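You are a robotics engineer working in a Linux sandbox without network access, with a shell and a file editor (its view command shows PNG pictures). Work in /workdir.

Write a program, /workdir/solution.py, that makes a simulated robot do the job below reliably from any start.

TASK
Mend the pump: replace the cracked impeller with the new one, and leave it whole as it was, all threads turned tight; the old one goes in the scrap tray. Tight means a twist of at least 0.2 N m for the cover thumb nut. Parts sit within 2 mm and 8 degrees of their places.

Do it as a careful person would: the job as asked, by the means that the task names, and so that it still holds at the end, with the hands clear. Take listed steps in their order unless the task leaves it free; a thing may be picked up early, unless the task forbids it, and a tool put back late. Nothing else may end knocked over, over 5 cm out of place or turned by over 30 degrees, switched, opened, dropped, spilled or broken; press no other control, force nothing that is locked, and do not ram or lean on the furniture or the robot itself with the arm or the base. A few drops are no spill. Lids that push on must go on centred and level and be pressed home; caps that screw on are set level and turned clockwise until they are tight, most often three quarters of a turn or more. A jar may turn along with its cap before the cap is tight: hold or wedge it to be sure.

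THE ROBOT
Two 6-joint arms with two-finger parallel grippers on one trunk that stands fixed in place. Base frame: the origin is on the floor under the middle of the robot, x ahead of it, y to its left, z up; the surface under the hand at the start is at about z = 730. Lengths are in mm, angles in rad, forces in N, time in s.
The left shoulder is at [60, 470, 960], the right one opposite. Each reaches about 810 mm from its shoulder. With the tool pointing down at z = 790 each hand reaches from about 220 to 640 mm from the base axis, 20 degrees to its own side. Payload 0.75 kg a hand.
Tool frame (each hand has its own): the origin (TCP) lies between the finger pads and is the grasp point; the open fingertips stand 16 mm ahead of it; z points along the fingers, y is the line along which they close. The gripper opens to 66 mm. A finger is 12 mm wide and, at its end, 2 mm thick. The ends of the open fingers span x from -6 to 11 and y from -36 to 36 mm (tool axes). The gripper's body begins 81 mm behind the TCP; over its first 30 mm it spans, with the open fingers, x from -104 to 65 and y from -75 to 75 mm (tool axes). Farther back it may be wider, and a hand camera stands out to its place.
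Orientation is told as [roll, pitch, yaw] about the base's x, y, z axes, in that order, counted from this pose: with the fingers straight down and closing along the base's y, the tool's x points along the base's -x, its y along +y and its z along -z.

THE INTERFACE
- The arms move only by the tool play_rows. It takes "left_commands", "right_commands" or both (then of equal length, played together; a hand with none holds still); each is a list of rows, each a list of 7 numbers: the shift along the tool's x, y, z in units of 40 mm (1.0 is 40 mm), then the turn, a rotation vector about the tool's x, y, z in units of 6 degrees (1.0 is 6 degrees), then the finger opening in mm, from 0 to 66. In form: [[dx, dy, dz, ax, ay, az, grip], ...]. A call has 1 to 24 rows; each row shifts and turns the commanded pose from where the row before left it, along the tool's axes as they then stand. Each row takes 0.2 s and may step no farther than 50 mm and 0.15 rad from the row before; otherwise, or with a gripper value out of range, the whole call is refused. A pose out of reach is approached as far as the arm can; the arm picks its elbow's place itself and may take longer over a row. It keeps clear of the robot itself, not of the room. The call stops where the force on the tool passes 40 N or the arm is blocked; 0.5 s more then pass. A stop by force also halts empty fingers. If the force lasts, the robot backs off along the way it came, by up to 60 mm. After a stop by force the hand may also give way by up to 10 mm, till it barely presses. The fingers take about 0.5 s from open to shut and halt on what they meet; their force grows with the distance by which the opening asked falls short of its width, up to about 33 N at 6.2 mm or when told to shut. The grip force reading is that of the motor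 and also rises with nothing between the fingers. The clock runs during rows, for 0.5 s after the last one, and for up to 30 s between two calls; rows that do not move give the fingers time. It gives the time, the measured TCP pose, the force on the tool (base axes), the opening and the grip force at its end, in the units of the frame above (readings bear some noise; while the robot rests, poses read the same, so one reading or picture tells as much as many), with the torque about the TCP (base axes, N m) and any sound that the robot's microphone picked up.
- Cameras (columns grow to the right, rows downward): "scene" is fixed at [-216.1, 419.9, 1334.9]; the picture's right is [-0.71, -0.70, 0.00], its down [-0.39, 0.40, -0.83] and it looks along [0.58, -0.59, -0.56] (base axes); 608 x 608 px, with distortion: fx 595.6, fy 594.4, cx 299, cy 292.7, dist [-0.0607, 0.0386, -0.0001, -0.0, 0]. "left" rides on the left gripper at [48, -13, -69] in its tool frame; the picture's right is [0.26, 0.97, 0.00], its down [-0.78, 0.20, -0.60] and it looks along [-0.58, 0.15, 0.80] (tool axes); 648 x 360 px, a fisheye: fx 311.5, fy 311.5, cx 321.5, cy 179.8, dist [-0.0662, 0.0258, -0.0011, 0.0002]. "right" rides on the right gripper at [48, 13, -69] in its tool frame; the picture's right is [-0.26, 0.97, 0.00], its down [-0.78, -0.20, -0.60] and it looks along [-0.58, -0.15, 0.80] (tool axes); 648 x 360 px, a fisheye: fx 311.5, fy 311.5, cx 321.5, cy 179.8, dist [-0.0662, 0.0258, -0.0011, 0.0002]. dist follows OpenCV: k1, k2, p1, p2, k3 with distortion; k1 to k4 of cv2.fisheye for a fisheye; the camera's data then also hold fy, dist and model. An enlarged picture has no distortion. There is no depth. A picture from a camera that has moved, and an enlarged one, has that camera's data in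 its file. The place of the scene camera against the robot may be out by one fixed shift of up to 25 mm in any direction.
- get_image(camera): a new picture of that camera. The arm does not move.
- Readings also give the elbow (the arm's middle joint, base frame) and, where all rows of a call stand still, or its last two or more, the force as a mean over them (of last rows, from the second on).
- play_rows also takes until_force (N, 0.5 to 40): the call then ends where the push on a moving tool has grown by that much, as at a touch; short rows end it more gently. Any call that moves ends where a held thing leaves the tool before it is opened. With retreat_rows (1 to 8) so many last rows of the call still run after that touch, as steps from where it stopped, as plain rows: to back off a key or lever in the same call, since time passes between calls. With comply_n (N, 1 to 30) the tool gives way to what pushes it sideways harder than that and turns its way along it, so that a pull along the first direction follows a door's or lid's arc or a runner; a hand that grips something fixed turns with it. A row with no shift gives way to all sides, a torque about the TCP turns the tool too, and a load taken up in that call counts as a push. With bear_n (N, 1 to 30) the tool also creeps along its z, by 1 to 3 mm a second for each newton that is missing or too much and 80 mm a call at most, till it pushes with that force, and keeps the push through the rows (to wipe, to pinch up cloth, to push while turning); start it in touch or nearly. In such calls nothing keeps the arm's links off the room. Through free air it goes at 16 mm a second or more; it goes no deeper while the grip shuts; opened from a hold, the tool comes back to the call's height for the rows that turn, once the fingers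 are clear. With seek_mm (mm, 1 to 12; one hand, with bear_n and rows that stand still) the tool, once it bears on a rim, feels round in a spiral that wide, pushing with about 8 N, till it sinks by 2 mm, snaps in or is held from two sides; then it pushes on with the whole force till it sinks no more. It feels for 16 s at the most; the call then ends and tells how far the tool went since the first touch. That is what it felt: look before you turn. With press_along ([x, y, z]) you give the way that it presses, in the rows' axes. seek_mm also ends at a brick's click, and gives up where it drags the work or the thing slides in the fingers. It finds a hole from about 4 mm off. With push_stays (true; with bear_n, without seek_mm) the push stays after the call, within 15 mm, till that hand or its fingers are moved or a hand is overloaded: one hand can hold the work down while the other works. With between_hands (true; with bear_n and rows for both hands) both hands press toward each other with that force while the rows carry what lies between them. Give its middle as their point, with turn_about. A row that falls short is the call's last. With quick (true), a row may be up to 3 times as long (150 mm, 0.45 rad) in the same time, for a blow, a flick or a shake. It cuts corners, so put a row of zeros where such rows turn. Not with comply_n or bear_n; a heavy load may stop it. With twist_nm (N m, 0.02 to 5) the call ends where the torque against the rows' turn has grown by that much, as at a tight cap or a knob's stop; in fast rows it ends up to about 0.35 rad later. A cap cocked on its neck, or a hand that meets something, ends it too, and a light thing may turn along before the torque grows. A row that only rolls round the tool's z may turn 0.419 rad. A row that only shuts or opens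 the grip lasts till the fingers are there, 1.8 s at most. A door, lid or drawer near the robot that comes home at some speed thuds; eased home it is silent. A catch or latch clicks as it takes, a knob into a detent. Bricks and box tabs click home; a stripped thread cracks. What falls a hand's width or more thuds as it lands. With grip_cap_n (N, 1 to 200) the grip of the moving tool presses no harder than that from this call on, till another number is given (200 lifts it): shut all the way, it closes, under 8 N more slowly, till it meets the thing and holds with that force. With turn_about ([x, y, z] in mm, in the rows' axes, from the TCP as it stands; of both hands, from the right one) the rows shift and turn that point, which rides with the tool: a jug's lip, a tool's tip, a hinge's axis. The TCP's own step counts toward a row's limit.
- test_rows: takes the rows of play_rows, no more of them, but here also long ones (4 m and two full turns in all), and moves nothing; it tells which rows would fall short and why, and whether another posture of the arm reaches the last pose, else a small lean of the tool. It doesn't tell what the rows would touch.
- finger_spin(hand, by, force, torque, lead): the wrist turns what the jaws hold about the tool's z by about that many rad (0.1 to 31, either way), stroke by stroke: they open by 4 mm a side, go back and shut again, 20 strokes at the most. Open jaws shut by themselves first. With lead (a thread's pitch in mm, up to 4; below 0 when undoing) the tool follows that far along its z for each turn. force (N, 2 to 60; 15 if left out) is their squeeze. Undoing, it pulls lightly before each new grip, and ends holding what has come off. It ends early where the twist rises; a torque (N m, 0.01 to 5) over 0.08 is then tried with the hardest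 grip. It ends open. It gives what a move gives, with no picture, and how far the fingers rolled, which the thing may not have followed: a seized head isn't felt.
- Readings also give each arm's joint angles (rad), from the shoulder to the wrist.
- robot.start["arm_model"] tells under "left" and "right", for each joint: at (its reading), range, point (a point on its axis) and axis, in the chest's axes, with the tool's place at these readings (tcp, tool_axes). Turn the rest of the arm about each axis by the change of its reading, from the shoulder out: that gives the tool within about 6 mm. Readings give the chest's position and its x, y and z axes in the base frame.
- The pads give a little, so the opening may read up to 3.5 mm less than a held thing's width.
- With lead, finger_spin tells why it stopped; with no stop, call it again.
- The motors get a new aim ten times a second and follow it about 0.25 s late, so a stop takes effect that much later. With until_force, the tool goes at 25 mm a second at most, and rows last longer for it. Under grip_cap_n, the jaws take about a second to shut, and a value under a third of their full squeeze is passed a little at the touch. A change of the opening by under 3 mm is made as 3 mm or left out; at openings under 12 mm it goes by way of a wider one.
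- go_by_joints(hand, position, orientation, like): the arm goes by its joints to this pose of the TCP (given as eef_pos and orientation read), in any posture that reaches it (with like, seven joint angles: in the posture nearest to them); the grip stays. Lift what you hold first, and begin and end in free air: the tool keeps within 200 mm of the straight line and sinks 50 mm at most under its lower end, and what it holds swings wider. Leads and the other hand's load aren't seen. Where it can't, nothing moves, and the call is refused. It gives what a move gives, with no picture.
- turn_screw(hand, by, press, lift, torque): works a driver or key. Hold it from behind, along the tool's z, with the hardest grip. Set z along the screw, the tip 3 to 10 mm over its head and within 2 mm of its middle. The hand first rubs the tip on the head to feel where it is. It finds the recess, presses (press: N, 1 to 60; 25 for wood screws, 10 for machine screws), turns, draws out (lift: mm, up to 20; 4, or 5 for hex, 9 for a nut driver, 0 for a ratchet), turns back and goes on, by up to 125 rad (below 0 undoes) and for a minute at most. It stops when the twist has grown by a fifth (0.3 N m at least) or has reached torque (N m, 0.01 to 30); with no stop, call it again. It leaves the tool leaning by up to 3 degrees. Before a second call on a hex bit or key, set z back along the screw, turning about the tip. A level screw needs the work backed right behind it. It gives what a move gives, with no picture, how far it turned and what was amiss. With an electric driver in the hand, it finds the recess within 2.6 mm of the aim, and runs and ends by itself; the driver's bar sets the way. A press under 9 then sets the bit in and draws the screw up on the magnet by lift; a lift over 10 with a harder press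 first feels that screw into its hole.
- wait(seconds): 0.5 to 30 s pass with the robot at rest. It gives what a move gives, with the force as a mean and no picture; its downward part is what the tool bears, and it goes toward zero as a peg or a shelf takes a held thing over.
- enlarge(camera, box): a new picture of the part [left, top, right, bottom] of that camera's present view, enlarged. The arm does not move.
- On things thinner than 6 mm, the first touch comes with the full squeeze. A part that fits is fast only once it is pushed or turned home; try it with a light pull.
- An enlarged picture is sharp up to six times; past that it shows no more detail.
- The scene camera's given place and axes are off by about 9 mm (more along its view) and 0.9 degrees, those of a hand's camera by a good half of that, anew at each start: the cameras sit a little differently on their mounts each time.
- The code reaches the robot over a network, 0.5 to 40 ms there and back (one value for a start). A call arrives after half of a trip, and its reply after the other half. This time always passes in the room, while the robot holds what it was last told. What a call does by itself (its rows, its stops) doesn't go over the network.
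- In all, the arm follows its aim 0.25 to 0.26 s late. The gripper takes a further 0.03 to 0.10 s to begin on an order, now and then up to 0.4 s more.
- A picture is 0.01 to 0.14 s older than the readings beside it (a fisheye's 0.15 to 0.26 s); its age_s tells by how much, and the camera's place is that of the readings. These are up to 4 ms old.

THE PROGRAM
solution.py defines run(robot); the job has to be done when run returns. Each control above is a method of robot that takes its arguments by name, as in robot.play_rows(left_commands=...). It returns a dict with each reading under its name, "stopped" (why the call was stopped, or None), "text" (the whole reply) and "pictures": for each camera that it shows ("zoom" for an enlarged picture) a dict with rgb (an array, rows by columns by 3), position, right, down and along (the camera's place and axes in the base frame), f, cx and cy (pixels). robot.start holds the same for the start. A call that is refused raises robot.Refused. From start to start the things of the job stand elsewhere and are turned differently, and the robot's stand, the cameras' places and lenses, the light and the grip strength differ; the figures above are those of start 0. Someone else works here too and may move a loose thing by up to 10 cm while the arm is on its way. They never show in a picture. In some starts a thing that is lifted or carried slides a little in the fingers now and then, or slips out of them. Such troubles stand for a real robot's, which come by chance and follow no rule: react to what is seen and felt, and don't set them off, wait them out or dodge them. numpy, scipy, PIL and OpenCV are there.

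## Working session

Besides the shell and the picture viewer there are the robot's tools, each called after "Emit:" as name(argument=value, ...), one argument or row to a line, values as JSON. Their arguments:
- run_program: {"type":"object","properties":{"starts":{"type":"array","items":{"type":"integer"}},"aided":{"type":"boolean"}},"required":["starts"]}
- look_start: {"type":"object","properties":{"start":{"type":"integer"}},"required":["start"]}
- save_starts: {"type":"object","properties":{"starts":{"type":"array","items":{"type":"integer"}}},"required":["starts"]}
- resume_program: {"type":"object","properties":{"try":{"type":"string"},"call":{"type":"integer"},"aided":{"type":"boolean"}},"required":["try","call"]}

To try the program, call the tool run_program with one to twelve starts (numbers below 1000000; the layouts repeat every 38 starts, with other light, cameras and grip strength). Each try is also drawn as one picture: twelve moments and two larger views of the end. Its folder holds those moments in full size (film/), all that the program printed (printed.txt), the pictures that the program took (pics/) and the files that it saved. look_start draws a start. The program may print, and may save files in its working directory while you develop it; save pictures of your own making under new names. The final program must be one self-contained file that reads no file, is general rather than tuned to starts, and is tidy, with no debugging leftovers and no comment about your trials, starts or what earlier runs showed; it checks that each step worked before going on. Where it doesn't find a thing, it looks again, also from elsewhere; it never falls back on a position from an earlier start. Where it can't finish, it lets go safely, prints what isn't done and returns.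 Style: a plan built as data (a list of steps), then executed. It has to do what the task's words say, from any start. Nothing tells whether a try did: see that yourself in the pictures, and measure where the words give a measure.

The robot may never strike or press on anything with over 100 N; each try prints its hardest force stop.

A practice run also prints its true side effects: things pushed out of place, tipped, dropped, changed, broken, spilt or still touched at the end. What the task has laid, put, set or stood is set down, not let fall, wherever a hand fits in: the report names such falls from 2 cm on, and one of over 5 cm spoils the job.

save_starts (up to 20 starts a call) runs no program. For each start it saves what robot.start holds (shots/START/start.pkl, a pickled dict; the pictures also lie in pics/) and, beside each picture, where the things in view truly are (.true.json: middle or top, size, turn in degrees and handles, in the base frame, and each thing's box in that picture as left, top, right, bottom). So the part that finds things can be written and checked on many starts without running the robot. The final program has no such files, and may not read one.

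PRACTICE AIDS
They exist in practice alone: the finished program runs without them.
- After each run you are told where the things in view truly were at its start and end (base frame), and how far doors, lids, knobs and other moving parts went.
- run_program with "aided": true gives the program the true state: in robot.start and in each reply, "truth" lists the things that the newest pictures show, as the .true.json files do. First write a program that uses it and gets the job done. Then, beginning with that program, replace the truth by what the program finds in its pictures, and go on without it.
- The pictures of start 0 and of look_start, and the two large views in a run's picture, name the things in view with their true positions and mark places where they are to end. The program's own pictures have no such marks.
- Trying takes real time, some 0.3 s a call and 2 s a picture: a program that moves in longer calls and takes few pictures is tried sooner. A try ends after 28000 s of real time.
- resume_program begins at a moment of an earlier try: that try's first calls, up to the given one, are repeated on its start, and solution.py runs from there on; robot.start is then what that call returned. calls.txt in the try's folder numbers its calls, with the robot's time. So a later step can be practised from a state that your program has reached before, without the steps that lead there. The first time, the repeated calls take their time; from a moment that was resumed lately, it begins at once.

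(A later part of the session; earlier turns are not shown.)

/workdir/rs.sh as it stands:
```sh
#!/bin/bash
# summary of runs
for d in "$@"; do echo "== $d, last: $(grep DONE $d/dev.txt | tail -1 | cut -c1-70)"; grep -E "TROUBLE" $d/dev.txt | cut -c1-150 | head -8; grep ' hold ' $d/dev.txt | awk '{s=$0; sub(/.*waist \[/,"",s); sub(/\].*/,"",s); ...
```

```bash
cd /workdir; cat sim_all.txt | cut -c1-220; ./rs.sh runs/031_*; grep -n "DONE\|TROUBLE" runs/031_start46/dev.txt
```

```text
0 [350.  45.] left 0 t=549 smax=590 gap=(14.3, 'left thumb nut') cpu=4 [0.0, 0.0] choices 15 inf []
1 [450.  -5.] left 0 t=539 smax=590 gap=(21.4, 'left thumb nut') cpu=4 [0.0, 0.0] choices 15 inf []
2 [400.  -5.] left 0 t=539 smax=590 gap=(21.6, 'new impeller') cpu=4 [0.0, 0.0] choices 15 inf []
3 [450.  -5.] left 0 t=539 smax=590 gap=(22.0, 'cracked impeller') cpu=4 [0.0, 0.0] choices 15 inf []
4 [450.  -5.] left 0 t=532 smax=590 gap=(21.5, 'left thumb nut') cpu=4 [0.0, 0.0] choices 15 inf []
5 [450.  -5.] left 0 t=537 smax=590 gap=(21.6, 'right thumb nut') cpu=4 [0.0, 0.0] choices 15 inf []
6 [450.  95.] left 0 t=557 smax=590 gap=(21.9, 'left thumb nut') cpu=4 [0.0, 0.0] choices 18 inf ['new impeller']
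7 [ 450. -105.] left 0 t=544 smax=590 gap=(22.1, 'left thumb nut') cpu=4 [0.0, 0.0] choices 18 inf ['cracked impeller']
8 [500.  95.] left 0 t=876 smax=590 gap=(22.0, 'cracked impeller') cpu=23 [0.0, np.float64(37.33197415181576)] choices 18 inf ['new impeller']
9 [450.  -5.] left 0 t=536 smax=590 gap=(21.6, 'cracked impeller') cpu=4 [0.0, 0.0] choices 15 inf []
10 [350.  45.] left 0 t=549 smax=590 gap=(18.4, 'cover') cpu=4 [0.0, 0.0] choices 15 inf []
11 [400.  45.] left 0 t=541 smax=590 gap=(21.5, 'cracked impeller') cpu=4 [0.0, 0.0] choices 15 inf []
12 [350. 145.] left 0 t=533 smax=590 gap=(16.1, 'right thumb nut') cpu=7 [0.0, 0.0] choices 15 inf []
13 [350.  45.] left 0 t=541 smax=590 gap=(14.6, 'left thumb nut') cpu=11 [0.0, 0.0] choices 15 inf []
14 [400.  95.] left 0 t=521 smax=590 gap=(22.1, 'left thumb nut') cpu=8 [0.0, 0.0] choices 15 inf []
15 [400.  45.] left 0 t=534 smax=590 gap=(21.6, 'right thumb nut') cpu=4 [0.0, 0.0] choices 15 inf []
16 [450.  95.] left 0 t=552 smax=590 gap=(14.4, 'new impeller') cpu=8 [0.0, 0.0] choices 18 inf ['new impeller']
17 [450. -55.] left 0 t=864 smax=590 gap=(18.9, 'left thumb nut') cpu=23 [np.float64(32.914679095592305), 0.0] choices 18 inf ['cracked impeller']
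18 [450.  -5.] left 0 t=537 smax=590 gap=(21.6, 'cracked impeller') cpu=5 [0.0, 0.0] choices 15 inf []
19 [350.  45.] left 0 t=545 smax=590 gap=(15.9, 'left thumb nut') cpu=4 [0.0, 0.0] choices 15 inf []
20 [500.  95.] left 0 t=844 smax=590 gap=(19.1, 'cover') cpu=13 [0.0, np.float64(37.36311247939591)] choices 15 inf []
21 [400.  95.] left 0 t=527 smax=590 gap=(18.3, 'cover') cpu=4 [0.0, 0.0] choices 15 inf []
22 [450.  95.] left 0 t=554 smax=590 gap=(21.1, 'cover') cpu=6 [0.0, 0.0] choices 18 inf ['cracked impeller']
23 [350.  95.] left 0 t=536 smax=590 gap=(18.4, 'cover') cpu=4 [0.0, 0.0] choices 15 inf []
24 [400. -55.] left 0 t=520 smax=590 gap=(21.4, 'new impeller') cpu=4 [0.0, 0.0] choices 15 inf []
25 [350.  45.] left 0 t=538 smax=590 gap=(15.7, 'left thumb nut') cpu=4 [0.0, 0.0] choices 15 inf []
26 [400.  45.] left 0 t=532 smax=590 gap=(21.5, 'right thumb nut') cpu=4 [0.0, 0.0] choices 15 inf []
27 [450.  95.] left 0 t=518 smax=590 gap=(22.0, 'left thumb nut') cpu=4 [0.0, 0.0] choices 15 inf []
28 [400.  95.] left 0 t=557 smax=590 gap=(22.0, 'cover') cpu=4 [0.0, 0.0] choices 18 inf ['new impeller']
29 [450. 145.] left 0 t=554 smax=590 gap=(22.0, 'left thumb nut') cpu=4 [0.0, 0.0] choices 18 inf ['new impeller']
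30 [350.  45.] left 0 t=549 smax=590 gap=(14.3, 'left thumb nut') cpu=4 [0.0, 0.0] choices 15 inf []
31 [400. 145.] left 0 t=520 smax=590 gap=(19.2, 'cover') cpu=4 [0.0, 0.0] choices 15 inf []
32 [400.  -5.] left 0 t=537 smax=590 gap=(21.6, 'right thumb nut') cpu=4 [0.0, 0.0] choices 15 inf []
33 [350.  45.] left 0 t=551 smax=590 gap=(14.3, 'left thumb nut') cpu=4 [0.0, 0.0] choices 15 inf []
34 [450.  -5.] left 0 t=539 smax=590 gap=(21.5, 'right thumb nut') cpu=4 [0.0, 0.0] choices 15 inf []
35 [350.  95.] left 0 t=537 smax=590 gap=(10.2, 'cover') cpu=4 [0.0, 0.0] choices 15 inf []
36 [350.  45.] left 0 t=538 smax=590 gap=(14.3, 'left thumb nut') cpu=4 [0.0, 0.0] choices 15 inf []
37 [400.  -5.] left 0 t=538 smax=590 gap=(17.9, 'left thumb nut') cpu=4 [0.0, 0.0] choices 15 inf []
== runs/031_start40, last: [435 709s] DONE move the hands clear cpu 54.17
sinks: 4
[229 404s] r seated new impeller [-0.11  0.08  0.35  0.22  0.26  0.02] OK 0.49/244
[262 445s] r seated cover [-0.02 -0.33  0.15  0.33  0.15 -0.41] OK 0.91/155
[295 489s] l seated left thumb nut [ 0.1   0.09 -0.09  0.08  0.07 -0.16] OK 0.94/128
[350 578s] l seated left thumb nut [-0.08 -0.06  0.02 -0.02 -0.06 -0.16] OK 0.69/126
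[376 615s] r seated right thumb nut [ 0.07 -0.03 -0.13  0.11 -0.16  0.19] OK 0.88/131
[434 706s] r seated right thumb nut [ 0.09 -0.   -0.73 -0.08 -0.05 -0.04] OK 0.83/127
== runs/031_start45, last: [531 823s] DONE move the hands clear cpu 80.95
sinks: 13
[283 469s] r seated new impeller [ 0.05  0.13  0.38  0.09 -0.02 -0.46] OK 0.67/273
[323 518s] r seated cover [ 0.1   0.05 -0.01 -0.26  0.18 -0.26] OK 0.91/164
[374 585s] r seated left thumb nut [-0.02 -0.04 -0.5   0.03 -0.08  0.03] OK 0.95/128
[430 673s] r seated left thumb nut [ 0.11 -0.13 -0.02  0.01  0.    0.17] OK 0.93/128
[477 736s] r seated right thumb nut [ 0.12 -0.06 -0.15  0.15 -0.21 -0.03] OK 0.99/131
[530 820s] r seated right thumb nut [ 0.25 -0.52 -0.55  0.13 -0.05  0.09] OK 0.82/127
== runs/031_start46, last: [860 1478s] DONE move the hands clear cpu 169.45
[451 765s] TROUBLE fit the cover stopped in row 8 (left hand): the held thing left the tool; the commanded pose is now the measured one
[254 484s] l hold right thumb nut 0.80/117 waist [ 1.6 -0.2 19.8] change [ 2.8 -3.3 -0.5] (494.8,42.6,837.7 y-0.8 t3.4) T(494,43,845 y-180 t4) open 24.6
[259 492s] l hold right thumb nut 0.82/118 waist [ 1.6 -0.3 19.8] change [ 0.2  0.4 -0.4] (421.0,199.8,756.5 y-29.8 t0.4) T(420,199,764 y150 t1) open 24.6
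[340 602s] r hold new impeller 0.78/286 waist [ 3.5  0.  17.7] change [-0.1 -0.2 -3.7] (378.0,-10.9,835.5 y40.8 t0.8) T(379,-10,857 y41 t1) open 15.9
[345 608s] r hold new impeller 0.82/288 waist [ 3.3 -0.  18.2] change [ 0.1  0.3 -0. ] (377.1,-9.8,757.0 y29.6 t0.1) T(377,-8,779 y30 t1) open 15.9
[449 760s] l hold cover 0.77/214 waist [ 4.8  0.  22.4] change [0.1 1.1 0.1] (403.3,272.4,832.2 y-61.4 t1.2) T(403,271,843 y-61 t0) open 28.5
[611 1076s] l hold right thumb nut 0.88/131 waist [12.8 -0.1 14. ] change [-1.   0.5 -1. ] (409.0,203.6,843.9 y-28.6 t1.3) T(409,203,850 y156 t1) open 24.0
[615 1081s] l hold right thumb nut 0.82/131 waist [13.  -0.2 13.8] change [-0.   0.1 -0.1] (501.2,39.9,839.5 y-29.8 t0.1) T(501,40,846 y154 t0) open 24.0
sinks: 21
[433 738s] l seated new impeller [ 0.28 -0.08  0.1  -0.32  0.12 -0.05] OK 0.62/240
[533 958s] l seated left thumb nut [ 0.01  0.07 -0.15 -0.22 -0.13  0.19] OK 0.93/130
[592 1051s] l seated left thumb nut [-0.09  0.14 -0.38  0.07 -0.08 -0.06] OK 0.86/130
[677 1159s] l seated right thumb nut [-0.12  0.02  0.11  0.08  0.13 -0.12] OK 0.86/132
[859 1474s] l seated right thumb nut [ 0.1  -0.13 -0.3   0.05 -0.07 -0.15] OK 0.87/132
== runs/031_start58, last: [726 1207s] DONE move the hands clear cpu 75.75
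[477 809s] TROUBLE screw the left thumb nut on tight stopped in row 3 (left hand): the force on the tool passed its limit at 40 N (the readings are fr
[346 610s] l hold new impeller 0.77/266 waist [ 1.4  0.3 13.9] change [0.3 0.2 0.3] (358.9,36.7,843.7 y-1.2 t0.8) T(363,33,866 y-121 t1) open 15.6
[350 615s] l hold new impeller 0.79/289 waist [ 1.3  0.3 14. ] change [ 0.1  0.2 -0.1] (498.0,96.8,827.0 y0.1 t0.5) T(501,93,850 y-120 t0) open 15.6
[385 662s] l hold cover 0.86/255 waist [ 3.6  0.2 15. ] change [ 1.2 -0.2  4. ] (383.9,-44.5,832.2 y-33.9 t2.3) T(388,-48,843 y-34 t2) open 29.4
[389 667s] l hold cover 0.81/231 waist [ 3.6  0.3 15.3] change [ 0.2 -0.   0.1] (519.9,154.5,843.9 y-0.0 t0.6) T(524,150,855 y0 t1) open 29.4
[393 671s] l hold cover 0.80/193 waist [ 3.7  0.2 15.1] change [-0.1 -0.6 -0. ] (494.4,101.2,839.0 y0.3 t0.3) T(498,97,850 y0 t0) open 29.4
sinks: 5
[370 644s] l seated new impeller [-0.23  0.18  0.79 -0.09 -0.29 -0.23] OK 0.63/250
[409 692s] l seated cover [ 0.12 -0.29 -0.06 -0.1   0.65 -0.03] OK 0.87/210
[442 737s] l seated left thumb nut [ 0.01 -0.02 -0.17 -0.19 -0.11  0.09] OK 0.94/128
[509 841s] l seated left thumb nut [ 0.02 -0.04 -0.06  0.06  0.06 -0.03] OK 0.87/131
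[540 882s] l seated right thumb nut [ 0.01 -0.07 -0.28 -0.14  0.12  0.1 ] OK 0.86/134
[725 1204s] l seated right thumb nut [-0.02 -0.06 -0.24 -0.06 -0.09 -0.04] OK 0.85/131
== runs/031_start60, last: [475 766s] DONE move the hands clear cpu 79.56
[212 381s] r hold cracked impeller 0.68/264 waist [ 1.4 -0.1 13.4] change [-0.5  0.9 -3. ] (542.3,-195.8,845.1 y-31.0 t7.6) T(548,-194,867 y-30 t6) open 10.7
[245 429s] l hold new impeller 0.79/283 waist [ 3.2  0.3 13.4] change [ 0.6 -0.1 -0.1] (343.9,-54.1,837.4 y-20.1 t1.2) T(348,-53,860 y100 t1) open 16.3
[250 434s] l hold new impeller 0.76/281 waist [ 3.1  0.4 13.6] change [0.2 0.3 0.1] (446.6,93.9,825.1 y-0.1 t0.4) T(449,95,848 y120 t0) open 16.3
sinks: 4
[266 456s] l seated new impeller [-0.09  0.06  0.44 -0.15 -0.27  0.5 ] OK 0.65/228
[296 494s] l seated cover [ 0.12 -0.09 -0.08 -0.07  0.33 -0.01] OK 0.93/147
[330 539s] l seated left thumb nut [ 0.07  0.09 -0.38 -0.23 -0.11  0.08] OK 0.94/127
[390 632s] l seated left thumb nut [ 0.08  0.2  -0.4  -0.09 -0.05  0.07] OK 0.87/126
[414 668s] l seated right thumb nut [-0.    0.09 -0.68 -0.02 -0.07  0.18] OK 0.90/127
[474 760s] l seated right thumb nut [ 0.73 -0.41 -0.02  0.14  0.07  0.08] OK 0.85/129
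== runs/031_start93, last: [747 1239s] DONE move the hands clear cpu 83.5
sinks: 7
[404 689s] r seated new impeller [-0.16  0.14  0.84 -0.13 -0.15 -2.75] OK 0.58/237
[441 736s] r seated cover [-0.14 -0.02  0.16 -0.07 -0.02 -0.28] OK 0.92/173
[473 788s] r seated left thumb nut [ 0.24 -0.23  0.28 -0.2   0.03  0.17] OK 0.95/133
[664 1115s] r seated left thumb nut [-0.04  0.13 -0.27 -0.04  0.03 -0.13] OK 0.90/131
[694 1153s] r seated right thumb nut [-0.03 -0.   -0.24  0.28 -0.04 -0.17] OK 0.97/130
[746 1236s] r seated right thumb nut [ 0.07 -0.14 -0.38  0.04 -0.05  0.09] OK 0.86/126
32:[17 47s] DONE find the pump, the new impeller and the scrap tray cpu 25.31
83:[78 160s] DONE unscrew the left thumb nut and lay it aside cpu 32.75
183:[265 500s] DONE unscrew the right thumb nut and lay it aside cpu 39.35
197:[292 534s] DONE lay the cover aside cpu 42.88
216:[318 567s] DONE put the cracked impeller in the scrap tray cpu 46.0
288:[433 738s] DONE fit the new impeller cpu 68.55
300:[451 765s] TROUBLE fit the cover stopped in row 8 (left hand): the held thing left the tool; the commanded pose is now the measured one
417:[506 911s] DONE fit the cover cpu 143.8
501:[592 1051s] DONE screw the left thumb nut on tight cpu 158.03
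641:[859 1474s] DONE screw the right thumb nut on tight cpu 169.43
642:[860 1478s] DONE move the hands clear cpu 169.45
```

View /workdir/runs/031_start46/film.png

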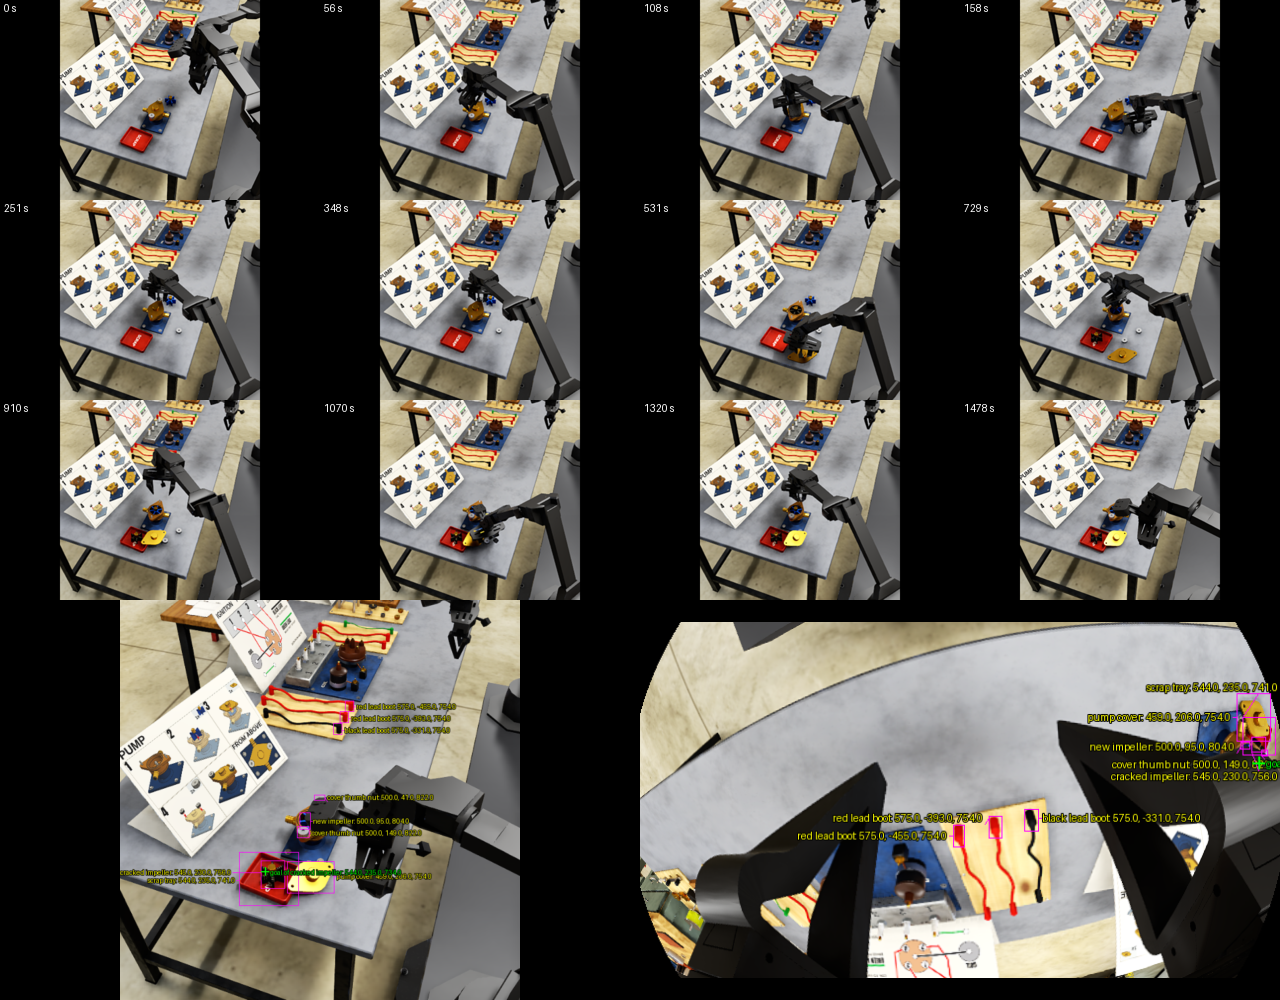

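```bash
cd /workdir; sed -n 288,420p runs/031_start46/dev.txt | cut -c1-190
```

```text
[433 738s] DONE fit the new impeller cpu 68.55
[433 738s] choose cover 8.42 ('left', '(500.8,94.7,810.0 y-0.0 t0.0)', 'leans', array([0.12, 0.12]))
[437 744s] l pump OK 0.83/211 arm [ 0.1 -0.1 -0.1  0.   0.1 -0. ]  
[437 744s] l resight cover OK 0.70/294 arm [ 0.  -0.   0.5 -0.1 -0.1  0. ] (405.9,273.8,730.1 y-60.6 t0.1) T(406,272,741 y-60 t0)
[440 748s] l pump OK 0.78/111 arm [ 0.3 -0.3  0.2  0.   0.1 -0. ]  
[440 748s] l resight cover OK 0.80/270 arm [ 0.1 -0.   0.  -0.  -0.   0. ] (406.1,273.7,730.1 y-60.5 t0.2) T(406,272,741 y-60 t0)
[444 754s]    settled 3 [0.14 0.4  0.37] [-0.12 -0.29 -0.07]
[445 755s] grip cover F=[-1.6, 1.3, 0.0] M=[-0.11, -0.02, 0.01] open=29.4 ff=33.1 lag=[ -2. -15.   2. -10.   5.   1.]
[449 760s] l hold cover 0.77/214 waist [ 4.8  0.  22.4] change [0.1 1.1 0.1] (403.3,272.4,832.2 y-61.4 t1.2) T(403,271,843 y-61 t0) open 28.5
[449 760s] l pump OK 0.84/183 arm [-0.2  0.  -0.4 -0.1 -0.2  0.1]  
[449 760s] choose cover 4.61 ('left', '(500.8,94.7,810.0 y-0.0 t0.0)', 'leans', array([0.14, 0.14]))
[451 765s] STOP stopped in row 8 (left hand): the held thing left the tool; the commanded pose is now the measured one
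[451 765s] TROUBLE fit the cover stopped in row 8 (left hand): the held thing left the tool; the commanded pose is now the measured one
[457 773s] l pump OK 0.77/565 arm [-0.2 -0.1 -0.8 -0.   0.1 -0. ]  
[457 773s] l spot cover [501.  95. 810.] no 0.57/83 arm [ 0. -0. -0. -0. -0. -0.] (499.6,94.4,810.0 y-0.2 t0.0) T(467,208,761 y-37 t10)
[457 773s] l spot cover [501.  95. 818.] OK 0.89/81 arm [ 0. -0. -0. -0. -0. -0.] (498.2,96.1,814.3 y-0.1 t10.4) T(467,208,761 y-37 t10)
[457 773s] l spot cover [501.  95. 826.] OK 0.74/89 arm [ 0. -0. -0. -0. -0.  0.] (495.2,98.8,822.4 y1.8 t14.3) T(467,208,761 y-37 t10)
[457 773s] l spot cover [489. 229. 730.] no 0.18/132 arm [ 0. -0. -0. -0.  0. -0.] (497.0,223.8,730.0 y-21.3 t0.0) T(467,208,761 y-37 t10)
[460 778s] l pump OK 0.90/857 arm [-0.4 -0.1  0.1 -0.   0.   0. ]  
[460 778s] l spot cover [501.  95. 810.] no 0.52/215 arm [ 0. -0. -0.  0.  0. -0.] (500.7,94.5,810.0 y0.5 t0.0) T(467,208,761 y-37 t10)
[460 778s] l spot cover [501.  95. 818.] no 0.41/221 arm [ 0.  0.  0.  0. -0.  0.] (500.3,97.3,818.0 y-1.2 t0.0) T(467,208,761 y-37 t10)
[460 778s] l spot cover [501.  95. 826.] no 0.38/228 arm [-0.  0.  0.  0.  0. -0.] (494.4,88.7,826.0 y-0.5 t0.0) T(467,208,761 y-37 t10)
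[460 778s] l spot cover [483. 121. 810.] no 0.27/92 arm [-0.  0. -0.  0.  0. -0.] (483.1,112.6,810.0 y-93.4 t0.0) T(467,208,761 y-37 t10)
[460 778s] l spot cover [501.  75. 810.] no 0.16/181 arm [ 0. -0. -0. -0. -0.  0.] (514.5,77.6,810.0 y-12.0 t0.0) T(467,208,761 y-37 t10)
[463 784s] l pump OK 0.89/818 arm [-0.1  0.1  0.  -0.   0.  -0. ]  
[463 784s] l spot cover [501.  95. 810.] no 0.53/200 arm [ 0.  0. -0.  0. -0. -0.] (500.7,94.4,810.0 y0.5 t0.0) T(467,208,761 y-37 t10)
[463 784s] l spot cover [501.  95. 818.] no 0.37/193 arm [ 0.  0. -0.  0. -0.  0.] (500.2,96.8,818.0 y-1.4 t0.0) T(467,208,761 y-37 t10)
[463 784s] l spot cover [501.  95. 826.] no 0.31/192 arm [ 0. -0.  0. -0. -0.  0.] (494.8,88.5,826.0 y-0.3 t0.0) T(467,208,761 y-37 t10)
[463 784s] l spot cover [491. 115. 810.] no 0.41/94 arm [ 0.  0.  0. -0. -0.  0.] (489.6,109.4,810.0 y64.5 t0.0) T(467,208,761 y-37 t10)
[463 784s] l spot cover [501.  67. 810.] no 0.21/197 arm [ 0. -0. -0. -0.  0.  0.] (510.7,63.0,810.0 y-92.8 t0.0) T(467,208,761 y-37 t10)
[466 793s] l pump OK 0.92/385 arm [-0.  -0.1 -0.3 -0.2 -0.1 -0.1]  
[466 793s] l spot cover [501.  95. 810.] OK 0.68/130 arm [ 0.  0. -0.  0.  0.  0.] (499.5,93.3,810.0 y-0.0 t0.0) T(467,208,761 y-37 t10)
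[466 793s] l spot cover [501.  95. 818.] OK 0.71/134 arm [ 0.  0. -0.  0.  0.  0.] (498.2,91.4,815.8 y-0.1 t0.5) T(467,208,761 y-37 t10)
[466 793s] l spot cover [501.  95. 826.] OK 0.80/131 arm [ 0.  0. -0.  0. -0.  0.] (497.7,92.6,822.0 y-0.9 t11.8) T(467,208,761 y-37 t10)
[466 793s] l spot cover [471. 227. 730.] no 0.33/137 arm [ 0. -0. -0. -0. -0.  0.] (468.0,217.2,730.0 y-37.8 t0.0) T(467,208,761 y-37 t10)
[466 793s] l spot cover [539. 107. 730.] no 1.00/13 arm [ 0.  0. -0.  0. -0. -0.] (528.5,101.2,730.0 y-0.2 t0.0) T(467,208,761 y-37 t10)
[466 793s] l spot cover [515. 249. 730.] no 0.35/72 arm [ 0. -0. -0. -0. -0.  0.] (505.0,236.8,730.0 y-91.1 t0.0) T(467,208,761 y-37 t10)
[466 793s] l spot cover [573.  71. 730.] no 0.12/73 arm [ 0. -0.  0. -0. -0. -0.] (571.0,62.0,730.0 y-65.4 t0.0) T(467,208,761 y-37 t10)
[466 793s] l spot cover [503. 111. 810.] no 0.37/161 arm [-0. -0. -0. -0.  0.  0.] (507.0,105.9,810.0 y0.3 t0.0) T(467,208,761 y-37 t10)
[469 803s] l pump OK 0.78/659 arm [-0.4 -0.1 -0.3 -0.2 -0.1  0. ]  
[469 803s] l spot cover [501.  95. 810.] OK 0.61/155 arm [ 0.1 -0.  -0.  -0.  -0.   0. ] (500.5,101.0,809.9 y0.3 t0.0) T(467,208,761 y-37 t10)
[469 803s] l spot cover [501.  95. 818.] no 0.37/137 arm [-0.  0. -0.  0.  0.  0.] (502.2,101.4,818.0 y0.1 t0.0) T(467,208,761 y-37 t10)
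[469 803s] l spot cover [501.  95. 826.] no 0.46/138 arm [ 0. -0. -0.  0. -0. -0.] (495.5,108.3,822.4 y-8.0 t5.5) T(467,208,761 y-37 t10)
[469 803s] l spot cover [495. -31. 730.] no 0.85/4 arm [ 0. -0.  0. -0. -0. -0.] (495.7,-11.6,730.0 y-0.3 t0.0) T(467,208,761 y-37 t10)
[469 803s] l spot cover [449. 197. 730.] no 0.54/96 arm [ 0.  0. -0.  0. -0. -0.] (461.8,202.7,730.0 y-34.6 t0.0) T(467,208,761 y-37 t10)
[469 803s] l spot cover [245. 235. 730.] no 0.30/113 arm [ 0.  0.  0.  0. -0. -0.] (245.2,236.6,730.0 y30.2 t0.0) T(467,208,761 y-37 t10)
[469 803s] l spot cover [ 245. -225.  730.] no 0.26/54 arm [-0. -0. -0. -0.  0. -0.] (235.2,-232.1,730.0 y58.6 t0.0) T(467,208,761 y-37 t10)
[469 803s] l spot cover [501.  75. 810.] OK 0.61/108 arm [-0.  0. -0.  0.  0. -0.] (498.9,96.6,810.0 y-2.4 t0.0) T(467,208,761 y-37 t10)
[469 803s] l spot cover [505. 125. 810.] no 0.26/151 arm [ 0. -0. -0. -0. -0. -0.] (512.9,125.9,810.0 y-13.8 t0.0) T(467,208,761 y-37 t10)
[472 815s] l pump OK 0.71/509 arm [-0.   0.  -0.4 -0.1  0.   0. ]  
[472 815s] l spot cover [501.  95. 810.] OK 0.80/77 arm [ 0. -0. -0. -0. -0.  0.] (498.8,94.8,810.0 y-0.0 t0.0) T(467,208,761 y-37 t10)
[472 815s] l spot cover [501.  95. 818.] OK 0.81/66 arm [ 0. -0. -0. -0. -0.  0.] (497.0,94.8,816.1 y0.2 t8.1) T(467,208,761 y-37 t10)
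[472 815s] l spot cover [501.  95. 826.] OK 0.78/71 arm [ 0. -0. -0. -0. -0.  0.] (494.5,95.0,823.6 y0.5 t11.7) T(467,208,761 y-37 t10)
[472 815s] l spot cover [479. 219. 730.] no 0.44/106 arm [-0. -0. -0. -0.  0.  0.] (472.0,211.4,730.0 y-28.4 t0.0) T(467,208,761 y-37 t10)
[472 815s] l spot cover [443. 185. 730.] no 0.43/107 arm [-0. -0. -0.  0.  0. -0.] (471.8,210.8,730.5 y-28.8 t3.0) T(467,208,761 y-37 t10)
[472 815s] l spot cover [515. 253. 730.] no 0.30/31 arm [ 0. -0. -0. -0.  0. -0.] (524.8,240.8,730.0 y16.7 t0.0) T(467,208,761 y-37 t10)
[472 815s] l spot cover [493. 117. 810.] OK 0.72/91 arm [ 0.  0. -0. -0. -0.  0.] (498.1,95.3,810.0 y1.3 t0.0) T(467,208,761 y-37 t10)
[475 823s] l pump OK 0.79/310 arm [ 0.1  0.1 -0.1 -0.  -0.  -0.1]  
[475 823s] l spot cover [501.  95. 810.] OK 0.86/75 arm [-0.  0.  0.  0. -0.  0.] (493.7,95.3,809.7 y0.1 t2.4) T(467,208,761 y-37 t10)
[475 823s] l spot cover [501.  95. 818.] OK 0.85/74 arm [ 0. -0. -0. -0. -0. -0.] (488.5,96.6,814.2 y2.5 t4.3) T(467,208,761 y-37 t10)
[475 823s] l spot cover [501.  95. 826.] OK 0.84/76 arm [ 0. -0. -0. -0. -0. -0.] (482.2,98.2,819.8 y5.2 t6.8) T(467,208,761 y-37 t10)
[475 823s] l spot cover [485. 213. 730.] no 0.46/61 arm [-0.  0. -0. -0.  0.  0.] (474.1,203.1,730.0 y-22.0 t0.0) T(467,208,761 y-37 t10)
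[475 823s] l spot cover [527. 239. 730.] no 0.33/72 arm [-0.  0. -0. -0.  0.  0.] (499.3,221.1,730.0 y-85.1 t0.0) T(467,208,761 y-37 t10)
[475 823s] l spot cover [447. 181. 730.] no 0.45/65 arm [ 0. -0. -0.  0.  0. -0.] (470.5,199.6,730.0 y-20.9 t0.0) T(467,208,761 y-37 t10)
[475 823s] l spot cover [591.  13. 730.] no 0.15/46 arm [-0.  0. -0. -0.  0.  0.] (597.7,19.9,730.0 y17.8 t0.0) T(467,208,761 y-37 t10)
[475 823s] l spot cover [493.  75. 810.] OK 0.86/74 arm [-0. -0.  0. -0. -0. -0.] (492.8,95.4,810.5 y1.4 t2.9) T(467,208,761 y-37 t10)
[475 823s] l spot cover [499. 127. 810.] no 0.45/71 arm [ 0.  0. -0.  0. -0. -0.] (486.6,115.4,810.0 y33.6 t0.0) T(467,208,761 y-37 t10)
[479 835s] r pump OK 0.84/183 arm [-0.3 -0.2 -0.   0.1 -0.   0.1]  
[479 835s] r spot cover [501.  95. 810.] no 0.70/19 arm [ 0. -0.  0. -0.  0.  0.] (500.7,96.2,810.0 y-14.6 t2.4) T(467,208,761 y-37 t10)
[479 835s] r spot cover [501.  95. 818.] no 0.44/45 arm [-0.  0. -0. -0.  0.  0.] (486.9,94.9,817.6 y-78.5 t1.4) T(467,208,761 y-37 t10)
[479 835s] r spot cover [501.  95. 826.] no 0.73/20 arm [ 0.  0.  0.  0. -0. -0.] (522.0,83.2,826.0 y35.1 t0.0) T(467,208,761 y-37 t10)
[479 835s] r spot cover [485. 233. 730.] no 0.61/53 arm [ 0.  0. -0. -0.  0.  0.] (472.0,220.9,730.0 y-36.8 t0.0) T(467,208,761 y-37 t10)
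[479 835s] r spot cover [463. 189. 730.] no 0.44/65 arm [-0.  0. -0.  0.  0. -0.] (465.2,217.2,730.0 y-27.1 t0.0) T(467,208,761 y-37 t10)
[479 835s] r spot cover [533. 223. 730.] no 0.13/24 arm [-0.  0. -0.  0.  0.  0.] (526.9,234.8,730.0 y65.6 t0.0) T(467,208,761 y-37 t10)
[483 846s] l pump OK 0.64/329 arm [-0.   0.2  0.1 -0.1  0.1 -0. ]  
[483 846s] l spot cover [501.  95. 810.] no 0.83/19 arm [ 0.  0.  0.  0. -0. -0.] (500.7,93.8,809.8 y40.8 t1.6) T(467,208,761 y-37 t10)
[483 846s] l spot cover [501.  95. 818.] no 0.34/67 arm [ 0. -0.  0.  0. -0. -0.] (502.8,96.6,818.0 y71.1 t0.0) T(467,208,761 y-37 t10)
[483 846s] l spot cover [501.  95. 826.] no 0.30/72 arm [-0.  0. -0.  0.  0.  0.] (496.2,95.2,825.8 y60.0 t0.6) T(467,208,761 y-37 t10)
[483 846s] l spot cover [486. 215. 730.] no 0.23/147 arm [ 0. -0.  0.  0. -0. -0.] (492.8,221.3,730.0 y-95.1 t0.0) T(467,208,761 y-37 t10)
[483 846s] l spot cover [520. 251. 730.] no 0.17/73 arm [ 0. -0. -0. -0. -0. -0.] (522.2,250.5,730.0 y15.0 t0.0) T(467,208,761 y-37 t10)
[488 856s] r pump OK 0.85/264 arm [ 0.1  0.7 -0.1 -0.2  0.1 -0.1]  
[488 856s] r spot cover [501.  95. 810.] OK 0.69/70 arm [ 0. -0.  0.  0. -0. -0.] (493.2,88.9,810.0 y-0.5 t0.0) T(467,208,761 y-37 t10)
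[488 856s] r spot cover [501.  95. 818.] OK 0.78/63 arm [ 0. -0. -0. -0. -0.  0.] (489.3,86.3,814.6 y-2.0 t3.9) T(467,208,761 y-37 t10)
[488 856s] r spot cover [501.  95. 826.] OK 0.69/66 arm [ 0. -0. -0. -0. -0.  0.] (481.7,80.5,821.2 y-3.8 t5.1) T(467,208,761 y-37 t10)
[488 856s] r spot cover [543. 113. 730.] no 0.83/6 arm [-0.  0. -0.  0.  0.  0.] (542.9,123.0,730.0 y59.6 t0.0) T(467,208,761 y-37 t10)
[488 856s] r spot cover [581. 225. 730.] no 0.04/17 arm [ 0. -0.  0. -0. -0. -0.] (579.6,223.4,730.0 y73.0 t0.0) T(467,208,761 y-37 t10)
[488 856s] r spot cover [493. 117. 810.] OK 0.81/67 arm [ 0.1 -0.   0.  -0.  -0.  -0. ] (493.9,89.8,810.0 y0.5 t0.0) T(467,208,761 y-37 t10)
[492 867s] l pump OK 0.76/786 arm [-0.6 -0.1 -0.5 -0.1 -0.2 -0. ]  
[492 867s] l spot cover [501.  95. 810.] no 0.50/163 arm [-0. -0. -0.  0.  0. -0.] (500.5,96.1,810.0 y0.6 t0.0) T(467,208,761 y-37 t10)
[492 867s] l spot cover [501.  95. 818.] no 0.47/182 arm [-0.  0. -0.  0.  0.  0.] (498.1,99.9,818.0 y0.1 t0.0) T(467,208,761 y-37 t10)
[492 867s] l spot cover [501.  95. 826.] no 0.41/193 arm [-0.  0.  0.  0.  0.  0.] (499.8,98.3,826.0 y0.9 t0.0) T(467,208,761 y-37 t10)
[492 867s] l spot cover [517. -27. 730.] no 0.19/30 arm [ 0. -0.  0. -0. -0.  0.] (520.2,-16.9,730.0 y7.2 t0.0) T(467,208,761 y-37 t10)
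[492 867s] l spot cover [241. 203. 730.] no 0.27/116 arm [-0. -0.  0. -0. -0. -0.] (244.6,211.6,730.0 y30.9 t0.0) T(467,208,761 y-37 t10)
[492 867s] l spot cover [ 241. -225.  730.] no 0.13/53 arm [-0.  0. -0. -0.  0.  0.] (246.7,-234.5,730.0 y-30.9 t0.0) T(467,208,761 y-37 t10)
[492 867s] l spot cover [491. 121. 810.] no 0.30/177 arm [ 0. -0. -0.  0. -0. -0.] (485.8,121.6,808.8 y40.0 t1.7) T(467,208,761 y-37 t10)
[492 867s] l spot cover [501.  73. 810.] no 0.24/182 arm [-0.  0.  0.  0. -0. -0.] (496.3,86.4,810.0 y-37.0 t0.0) T(467,208,761 y-37 t10)
[495 876s] l pump OK 0.76/409 arm [-0.4 -0.5 -0.2  0.2 -0.2  0. ]  
[495 876s] l spot cover [501.  95. 810.] OK 0.63/107 arm [-0. -0.  0. -0.  0.  0.] (490.8,101.3,810.0 y3.5 t0.0) T(467,208,761 y-37 t10)
[495 876s] l spot cover [501.  95. 818.] no 0.56/103 arm [-0. -0. -0. -0.  0. -0.] (484.9,108.0,813.0 y2.3 t5.0) T(467,208,761 y-37 t10)
[495 876s] l spot cover [501.  95. 826.] no 0.46/60 arm [-0. -0.  0. -0. -0. -0.] (523.2,90.7,826.0 y-64.3 t0.0) T(467,208,761 y-37 t10)
[495 876s] l spot cover [455. 187. 730.] no 0.36/66 arm [-0.  0. -0.  0. -0. -0.] (464.3,197.8,730.0 y-15.0 t0.0) T(467,208,761 y-37 t10)
[495 876s] l spot cover [599. -29. 730.] no 0.49/4 arm [ 0. -0.  0. -0. -0.  0.] (602.4,-24.0,730.0 y8.6 t0.0) T(467,208,761 y-37 t10)
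[495 876s] l spot cover [523.  57. 730.] no 0.12/13 arm [ 0. -0. -0. -0. -0.  0.] (528.8,66.2,730.0 y28.8 t0.0) T(467,208,761 y-37 t10)
[495 876s] l spot cover [559.  91. 730.] no 0.64/4 arm [-0.  0. -0.  0. -0. -0.] (561.7,74.7,730.0 y-38.3 t0.0) T(467,208,761 y-37 t10)
[495 876s] l spot cover [505. 147. 810.] no 0.43/26 arm [-0. -0.  0. -0. -0. -0.] (513.7,141.4,810.0 y-2.9 t0.0) T(467,208,761 y-37 t10)
[495 876s] l spot cover [495.  79. 810.] OK 0.62/114 arm [ 0.  -0.1 -0.  -0.  -0.  -0. ] (490.0,100.0,810.0 y4.6 t0.0) T(467,208,761 y-37 t10)
[499 890s] r pump OK 0.87/251 arm [ 1.1  0.4  0.6 -0.1  0.4  0.1]  
[499 890s] r spot cover [501.  95. 810.] OK 0.64/74 arm [ 0.1  0.   0.   0.  -0.   0. ] (498.9,86.8,810.0 y1.2 t0.0) T(467,208,761 y-37 t10)
[499 890s] r spot cover [501.  95. 818.] OK 0.63/74 arm [ 0.  0. -0.  0. -0.  0.] (495.8,80.5,815.3 y3.9 t1.4) T(467,208,761 y-37 t10)
[499 890s] r spot cover [501.  95. 826.] no 0.51/92 arm [ 0.  0. -0. -0. -0.  0.] (498.8,82.2,822.9 y-50.5 t3.0) T(467,208,761 y-37 t10)
[499 890s] r spot cover [315. 375. 730.] no 0.35/41 arm [ 0. -0.  0. -0. -0. -0.] (317.9,372.3,730.0 y45.7 t0.0) T(467,208,761 y-37 t10)
[499 890s] r spot cover [513. 279. 730.] no 0.48/25 arm [-0.  0. -0. -0.  0.  0.] (510.2,280.2,730.0 y-77.2 t0.0) T(467,208,761 y-37 t10)
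[499 890s] r spot cover [ 241. -185.  730.] no 0.16/126 arm [ 0. -0. -0. -0.  0. -0.] (244.0,-178.2,730.0 y-29.0 t0.0) T(467,208,761 y-37 t10)
[499 890s] r spot cover [441. 189. 730.] no 0.65/42 arm [-0. -0. -0.  0.  0. -0.] (451.6,213.5,730.0 y-8.1 t0.0) T(467,208,761 y-37 t10)
[499 890s] r spot cover [497.  41. 810.] no 0.51/87 arm [ 0.  0.  0. -0. -0.  0.] (502.8,48.9,811.2 y75.0 t3.3) T(467,208,761 y-37 t10)
[499 890s] r spot cover [489. 109. 810.] OK 0.58/92 arm [ 0.  0.  0.  0. -0.  0.] (489.8,96.8,810.0 y-44.9 t0.0) T(467,208,761 y-37 t10)
[502 900s] r pump OK 0.74/203 arm [ 0.3  0.6  0.6 -0.3  0.1  0. ]  
[502 900s] r spot cover [501.  95. 810.] no 0.64/37 arm [ 0.  0.  0.  0. -0.  0.] (493.1,87.4,810.0 y2.2 t0.0) T(467,208,761 y-37 t10)
[502 900s] r spot cover [501.  95. 818.] no 0.65/38 arm [ 0.  0. -0.  0. -0.  0.] (490.7,82.8,814.4 y0.4 t4.6) T(467,208,761 y-37 t10)
[502 900s] r spot cover [501.  95. 826.] no 0.62/38 arm [-0.  0. -0.  0. -0.  0.] (484.2,77.7,820.9 y3.1 t6.7) T(467,208,761 y-37 t10)
[502 900s] r spot cover [551. 147. 730.] no 0.75/3 arm [-0.  0. -0. -0.  0.  0.] (547.4,150.9,730.0 y-73.8 t0.0) T(467,208,761 y-37 t10)
[502 900s] r spot cover [487. 345. 730.] no 0.00/0 arm [0. 0. 0. 0. 0. 0.] (486.8,344.7,730.0 y-15.9 t0.0) T(467,208,761 y-37 t10)
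[506 911s] l pump OK 0.89/778 arm [-0.5  0.  -0.1  0.1 -0.   0. ]  
[506 911s] l spot cover [501.  95. 810.] OK 0.71/155 arm [ 0. -0. -0. -0.  0. -0.] (498.4,97.0,810.0 y1.8 t0.0) T(467,208,761 y-37 t10)
[506 911s] l spot cover [501.  95. 818.] no 0.47/156 arm [ 0. -0. -0.  0. -0. -0.] (496.8,102.4,818.0 y0.5 t0.0) T(467,208,761 y-37 t10)
[506 911s] l spot cover [501.  95. 826.] no 0.47/154 arm [ 0.  0. -0.  0. -0.  0.] (494.6,107.2,826.0 y0.3 t0.0) T(467,208,761 y-37 t10)
[506 911s] l spot cover [524.  28. 730.] no 1.00/5 arm [ 0. -0. -0. -0. -0.  0.] (524.3,55.1,730.0 y-5.2 t0.0) T(467,208,761 y-37 t10)
[506 911s] l spot cover [485. 131. 810.] no 0.51/78 arm [-0. -0. -0.  0.  0. -0.] (476.8,132.9,810.0 y59.8 t0.0) T(467,208,761 y-37 t10)
[506 911s] l spot cover [497.  77. 810.] no 0.29/146 arm [ 0. -0. -0. -0. -0. -0.] (493.8,86.7,810.0 y-4.4 t0.0) T(467,208,761 y-37 t10)
[506 911s] DONE fit the cover cpu 143.8
[506 911s] choose left thumb nut 9.54 ('left', '(500.8,148.7,815.0 y150.0 t0.0)', 'leans', array([0.12, 0.12]))
[510 920s] l pump OK 0.65/238 arm [ 0.2 -0.3  0.6  0.2  0.1 -0.1]  
[510 920s] l resight left thumb nut OK 0.64/129 arm [ 0.  0.  0. -0. -0.  0.] (374.7,124.7,730.0 y179.8 t0.0) T(376,124,737 y-137 t0)
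```

```bash
cd /workdir; grep -n " hold " runs/031_start46/dev.txt | cut -c1-190; sed -n '/^\[46[0-9] /,/^\[48[0-9] /p' runs/031_start58/dev.txt | cut -c1-220 | head -40
```

```text
60:[67 143s] l hold left thumb nut 0.74/130 waist [-0.6  0.1  8.8] change [ 0.1  0.3 -0.2] (502.5,147.4,848.3 y0.3 t0.2) T(502,148,855 y42 t0) open 24.3
63:[72 153s] l hold left thumb nut 0.73/129 waist [-0.5 -0.   8.6] change [-0.1  0.1  0.1] (373.7,124.2,755.5 y180.0 t0.2) T(374,122,761 y-138 t1) open 24.3
175:[254 484s] l hold right thumb nut 0.80/117 waist [ 1.6 -0.2 19.8] change [ 2.8 -3.3 -0.5] (494.8,42.6,837.7 y-0.8 t3.4) T(494,43,845 y-180 t4) open 24.6
178:[259 492s] l hold right thumb nut 0.82/118 waist [ 1.6 -0.3 19.8] change [ 0.2  0.4 -0.4] (421.0,199.8,756.5 y-29.8 t0.4) T(420,199,764 y150 t1) open 24.6
189:[281 519s] l hold cover 0.85/251 waist [ 1.8 -0.  12.7] change [0.  0.1 0.2] (497.9,97.3,835.7 y0.4 t2.4) T(497,97,847 y0 t2) open 29.4
192:[286 526s] l hold cover 0.71/257 waist [ 1.9 -0.  12.5] change [0.2 0.3 0.1] (406.0,274.7,757.0 y-59.9 t0.4) T(406,274,767 y-60 t1) open 29.4
203:[305 551s] l hold cracked impeller 0.76/260 waist [ 2.7  0.  12.2] change [ 0.1 -1.1  0.2] (498.9,96.8,843.8 y-0.2 t0.3) T(498,97,866 y0 t0) open 16.8
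206:[308 554s] l hold cracked impeller 0.75/252 waist [ 2.7 -0.  12. ] change [0.  0.1 0. ] (463.7,136.3,847.6 y18.1 t6.3) T(465,135,869 y18 t6) open 16.8
210:[312 560s] l hold cracked impeller 0.80/258 waist [ 2.8 -0.  12. ] change [-0.1 -0.2  0. ] (542.3,234.7,761.5 y24.2 t0.6) T(542,235,783 y24 t0) open 16.8
231:[340 602s] r hold new impeller 0.78/286 waist [ 3.5  0.  17.7] change [-0.1 -0.2 -3.7] (378.0,-10.9,835.5 y40.8 t0.8) T(379,-10,857 y41 t1) open 15.9
234:[345 608s] r hold new impeller 0.82/288 waist [ 3.3 -0.  18.2] change [ 0.1  0.3 -0. ] (377.1,-9.8,757.0 y29.6 t0.1) T(377,-8,779 y30 t1) open 15.9
246:[369 643s] l hold new impeller 0.72/253 waist [ 2.  -0.1 11.2] change [-0.1 -1.1  0.4] (372.6,0.2,838.6 y30.1 t1.0) T(374,0,860 y30 t1) open 15.6
249:[374 650s] l hold new impeller 0.69/258 waist [ 2.  -0.1 10.9] change [ 0.2  0.1 -0.1] (500.5,95.5,823.8 y60.2 t0.4) T(501,96,845 y60 t1) open 15.6
260:[390 675s] l hold new impeller 0.71/231 waist [ 2.7 -0.2  9.5] change [-0.2  1.5  0.7] (500.9,93.5,817.9 y59.7 t0.9) T(501,94,839 y60 t2) open 17.1
265:[398 687s] l hold new impeller 0.69/229 waist [ 2.9 -0.3  9.3] change [-0.2 -0.3  0. ] (501.8,95.6,820.1 y60.0 t0.4) T(502,95,841 y60 t1) open 17.1
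270:[410 704s] l hold new impeller 0.69/228 waist [ 2.9 -0.3  9.3] change [ 0. -0.  0.] (500.1,94.4,819.7 y59.9 t0.3) T(500,94,841 y60 t1) open 17.1
275:[418 716s] l hold new impeller 0.71/237 waist [ 2.8 -0.3  9.4] change [-1.  -1.2 -0.3] (503.0,96.0,819.8 y60.5 t1.8) T(503,96,841 y61 t1) open 17.1
296:[449 760s] l hold cover 0.77/214 waist [ 4.8  0.  22.4] change [0.1 1.1 0.1] (403.3,272.4,832.2 y-61.4 t1.2) T(403,271,843 y-61 t0) open 28.5
455:[521 944s] l hold left thumb nut 0.90/124 waist [ 0.2  0.  11. ] change [ 0.1  0.3 -0.3] (367.5,131.1,837.4 y179.8 t2.4) T(368,131,844 y-138 t2) open 24.3
458:[526 949s] l hold left thumb nut 0.85/124 waist [ 0.2 -0.  10.9] change [ 0.1 -0.3  0.1] (502.3,147.1,842.2 y149.7 t0.6) T(502,147,849 y-168 t1) open 24.3
509:[611 1076s] l hold right thumb nut 0.88/131 waist [12.8 -0.1 14. ] change [-1.   0.5 -1. ] (409.0,203.6,843.9 y-28.6 t1.3) T(409,203,850 y156 t1) open 24.0
512:[615 1081s] l hold right thumb nut 0.82/131 waist [13.  -0.2 13.8] change [-0.   0.1 -0.1] (501.2,39.9,839.5 y-29.8 t0.1) T(501,40,846 y154 t0) open 24.0
517:[626 1095s] l hold right thumb nut 0.87/129 waist [13.6 -0.2 12.8] change [ 0.9  8.7 -0.1] (501.9,41.8,831.0 y-30.7 t8.6) T(503,41,838 y153 t8) open 24.0
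522:[636 1108s] l hold right thumb nut 0.82/128 waist [13.6 -0.2 12.7] change [ 0.1  0.6 -0.1] (499.9,42.7,830.2 y-30.0 t1.4) T(500,43,837 y154 t1) open 24.0
527:[644 1118s] l hold right thumb nut 0.82/129 waist [13.6 -0.2 12.6] change [ 0.   0.2 -0. ] (499.7,40.5,831.2 y-30.0 t0.7) T(500,40,838 y154 t1) open 24.0
532:[656 1133s] l hold right thumb nut 0.82/129 waist [13.6 -0.2 12.6] change [ 0.   0.  -0.1] (502.1,41.4,831.6 y-30.1 t0.3) T(502,41,839 y153 t0) open 24.0
537:[666 1146s] l hold right thumb nut 0.81/129 waist [13.6 -0.2 12.6] change [ 0.1  0.1 -0.1] (501.1,38.0,832.2 y-29.9 t0.2) T(501,38,839 y154 t0) open 24.0
[460 772s] grip left thumb nut F=[4.5, -2.8, 0.1] M=[0.15, 0.08, -0.02] open=24.8 ff=33.0 lag=[  0. -23.  22.  -3. -11.  -7.]
[461 775s] screw 3.33 0.07 T(500,149,825 y-47 t0) F=[4.2, -2.2, 0.1] M=[-0.06, 0.27, 0.07] open=24.8 ff=32.9 lag=[ -0. -23.  21.  -2.  -9. -18.]
[463 779s]    settled 0 [0.63 0.08 1.25] [ 0.33 -0.   -0.96]
[464 781s] grip left thumb nut F=[7.1, -4.6, 1.4] M=[0.18, 0.11, 0.05] open=24.6 ff=32.9 lag=[ -0. -24.  24.   1. -11.  -3.]
[465 784s] screw 2.44 0.04 T(500,149,824 y-5 t0) F=[8.2, -5.2, 0.1] M=[0.14, 0.21, 0.04] open=24.4 ff=32.4 lag=[  1. -25.  24.  -2. -10. -15.]
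[467 788s]    settled 0 [0.73 0.82 1.2 ] [ 0.5   0.04 -0.85]
[468 790s] grip left thumb nut F=[9.1, -5.4, 1.1] M=[0.2, 0.13, 0.07] open=24.4 ff=32.9 lag=[  2. -24.  23.  -2. -10.  -3.]
[469 793s] screw 1.54 0.04 T(500,149,824 y33 t0) F=[1.7, -0.3, 0.4] M=[-0.09, 0.16, 0.04] open=24.2 ff=32.7 lag=[  2. -23.  20.  -2.  -6. -22.]
[471 797s]    settled 0 [0.42 0.33 1.64] [ 0.61  0.11 -1.47]
[472 799s] grip left thumb nut F=[-0.4, 0.8, -0.5] M=[-0.23, -0.17, 0.07] open=24.8 ff=33.2 lag=[  1. -22.  17.  -1.  -6.  -7.]
[473 802s] screw 0.65 0.03 T(500,149,823 y72 t0) F=[3.2, -1.8, 0.1] M=[-0.02, 0.01, 0.03] open=24.8 ff=33.1 lag=[  1. -23.  18.  -3.  -6.  -7.]
[477 809s] STOP stopped in row 3 (left hand): the force on the tool passed its limit at 40 N (the readings are from after the stop); the commanded pose is now the measured one
[477 809s] TROUBLE screw the left thumb nut on tight stopped in row 3 (left hand): the force on the tool passed its limit at 40 N (the readings are from after the stop); the commanded pose is now the measured one
[483 816s] l pump OK 0.68/303 arm [-0.2  0.3  0.   0.  -0.   0.1]  
```

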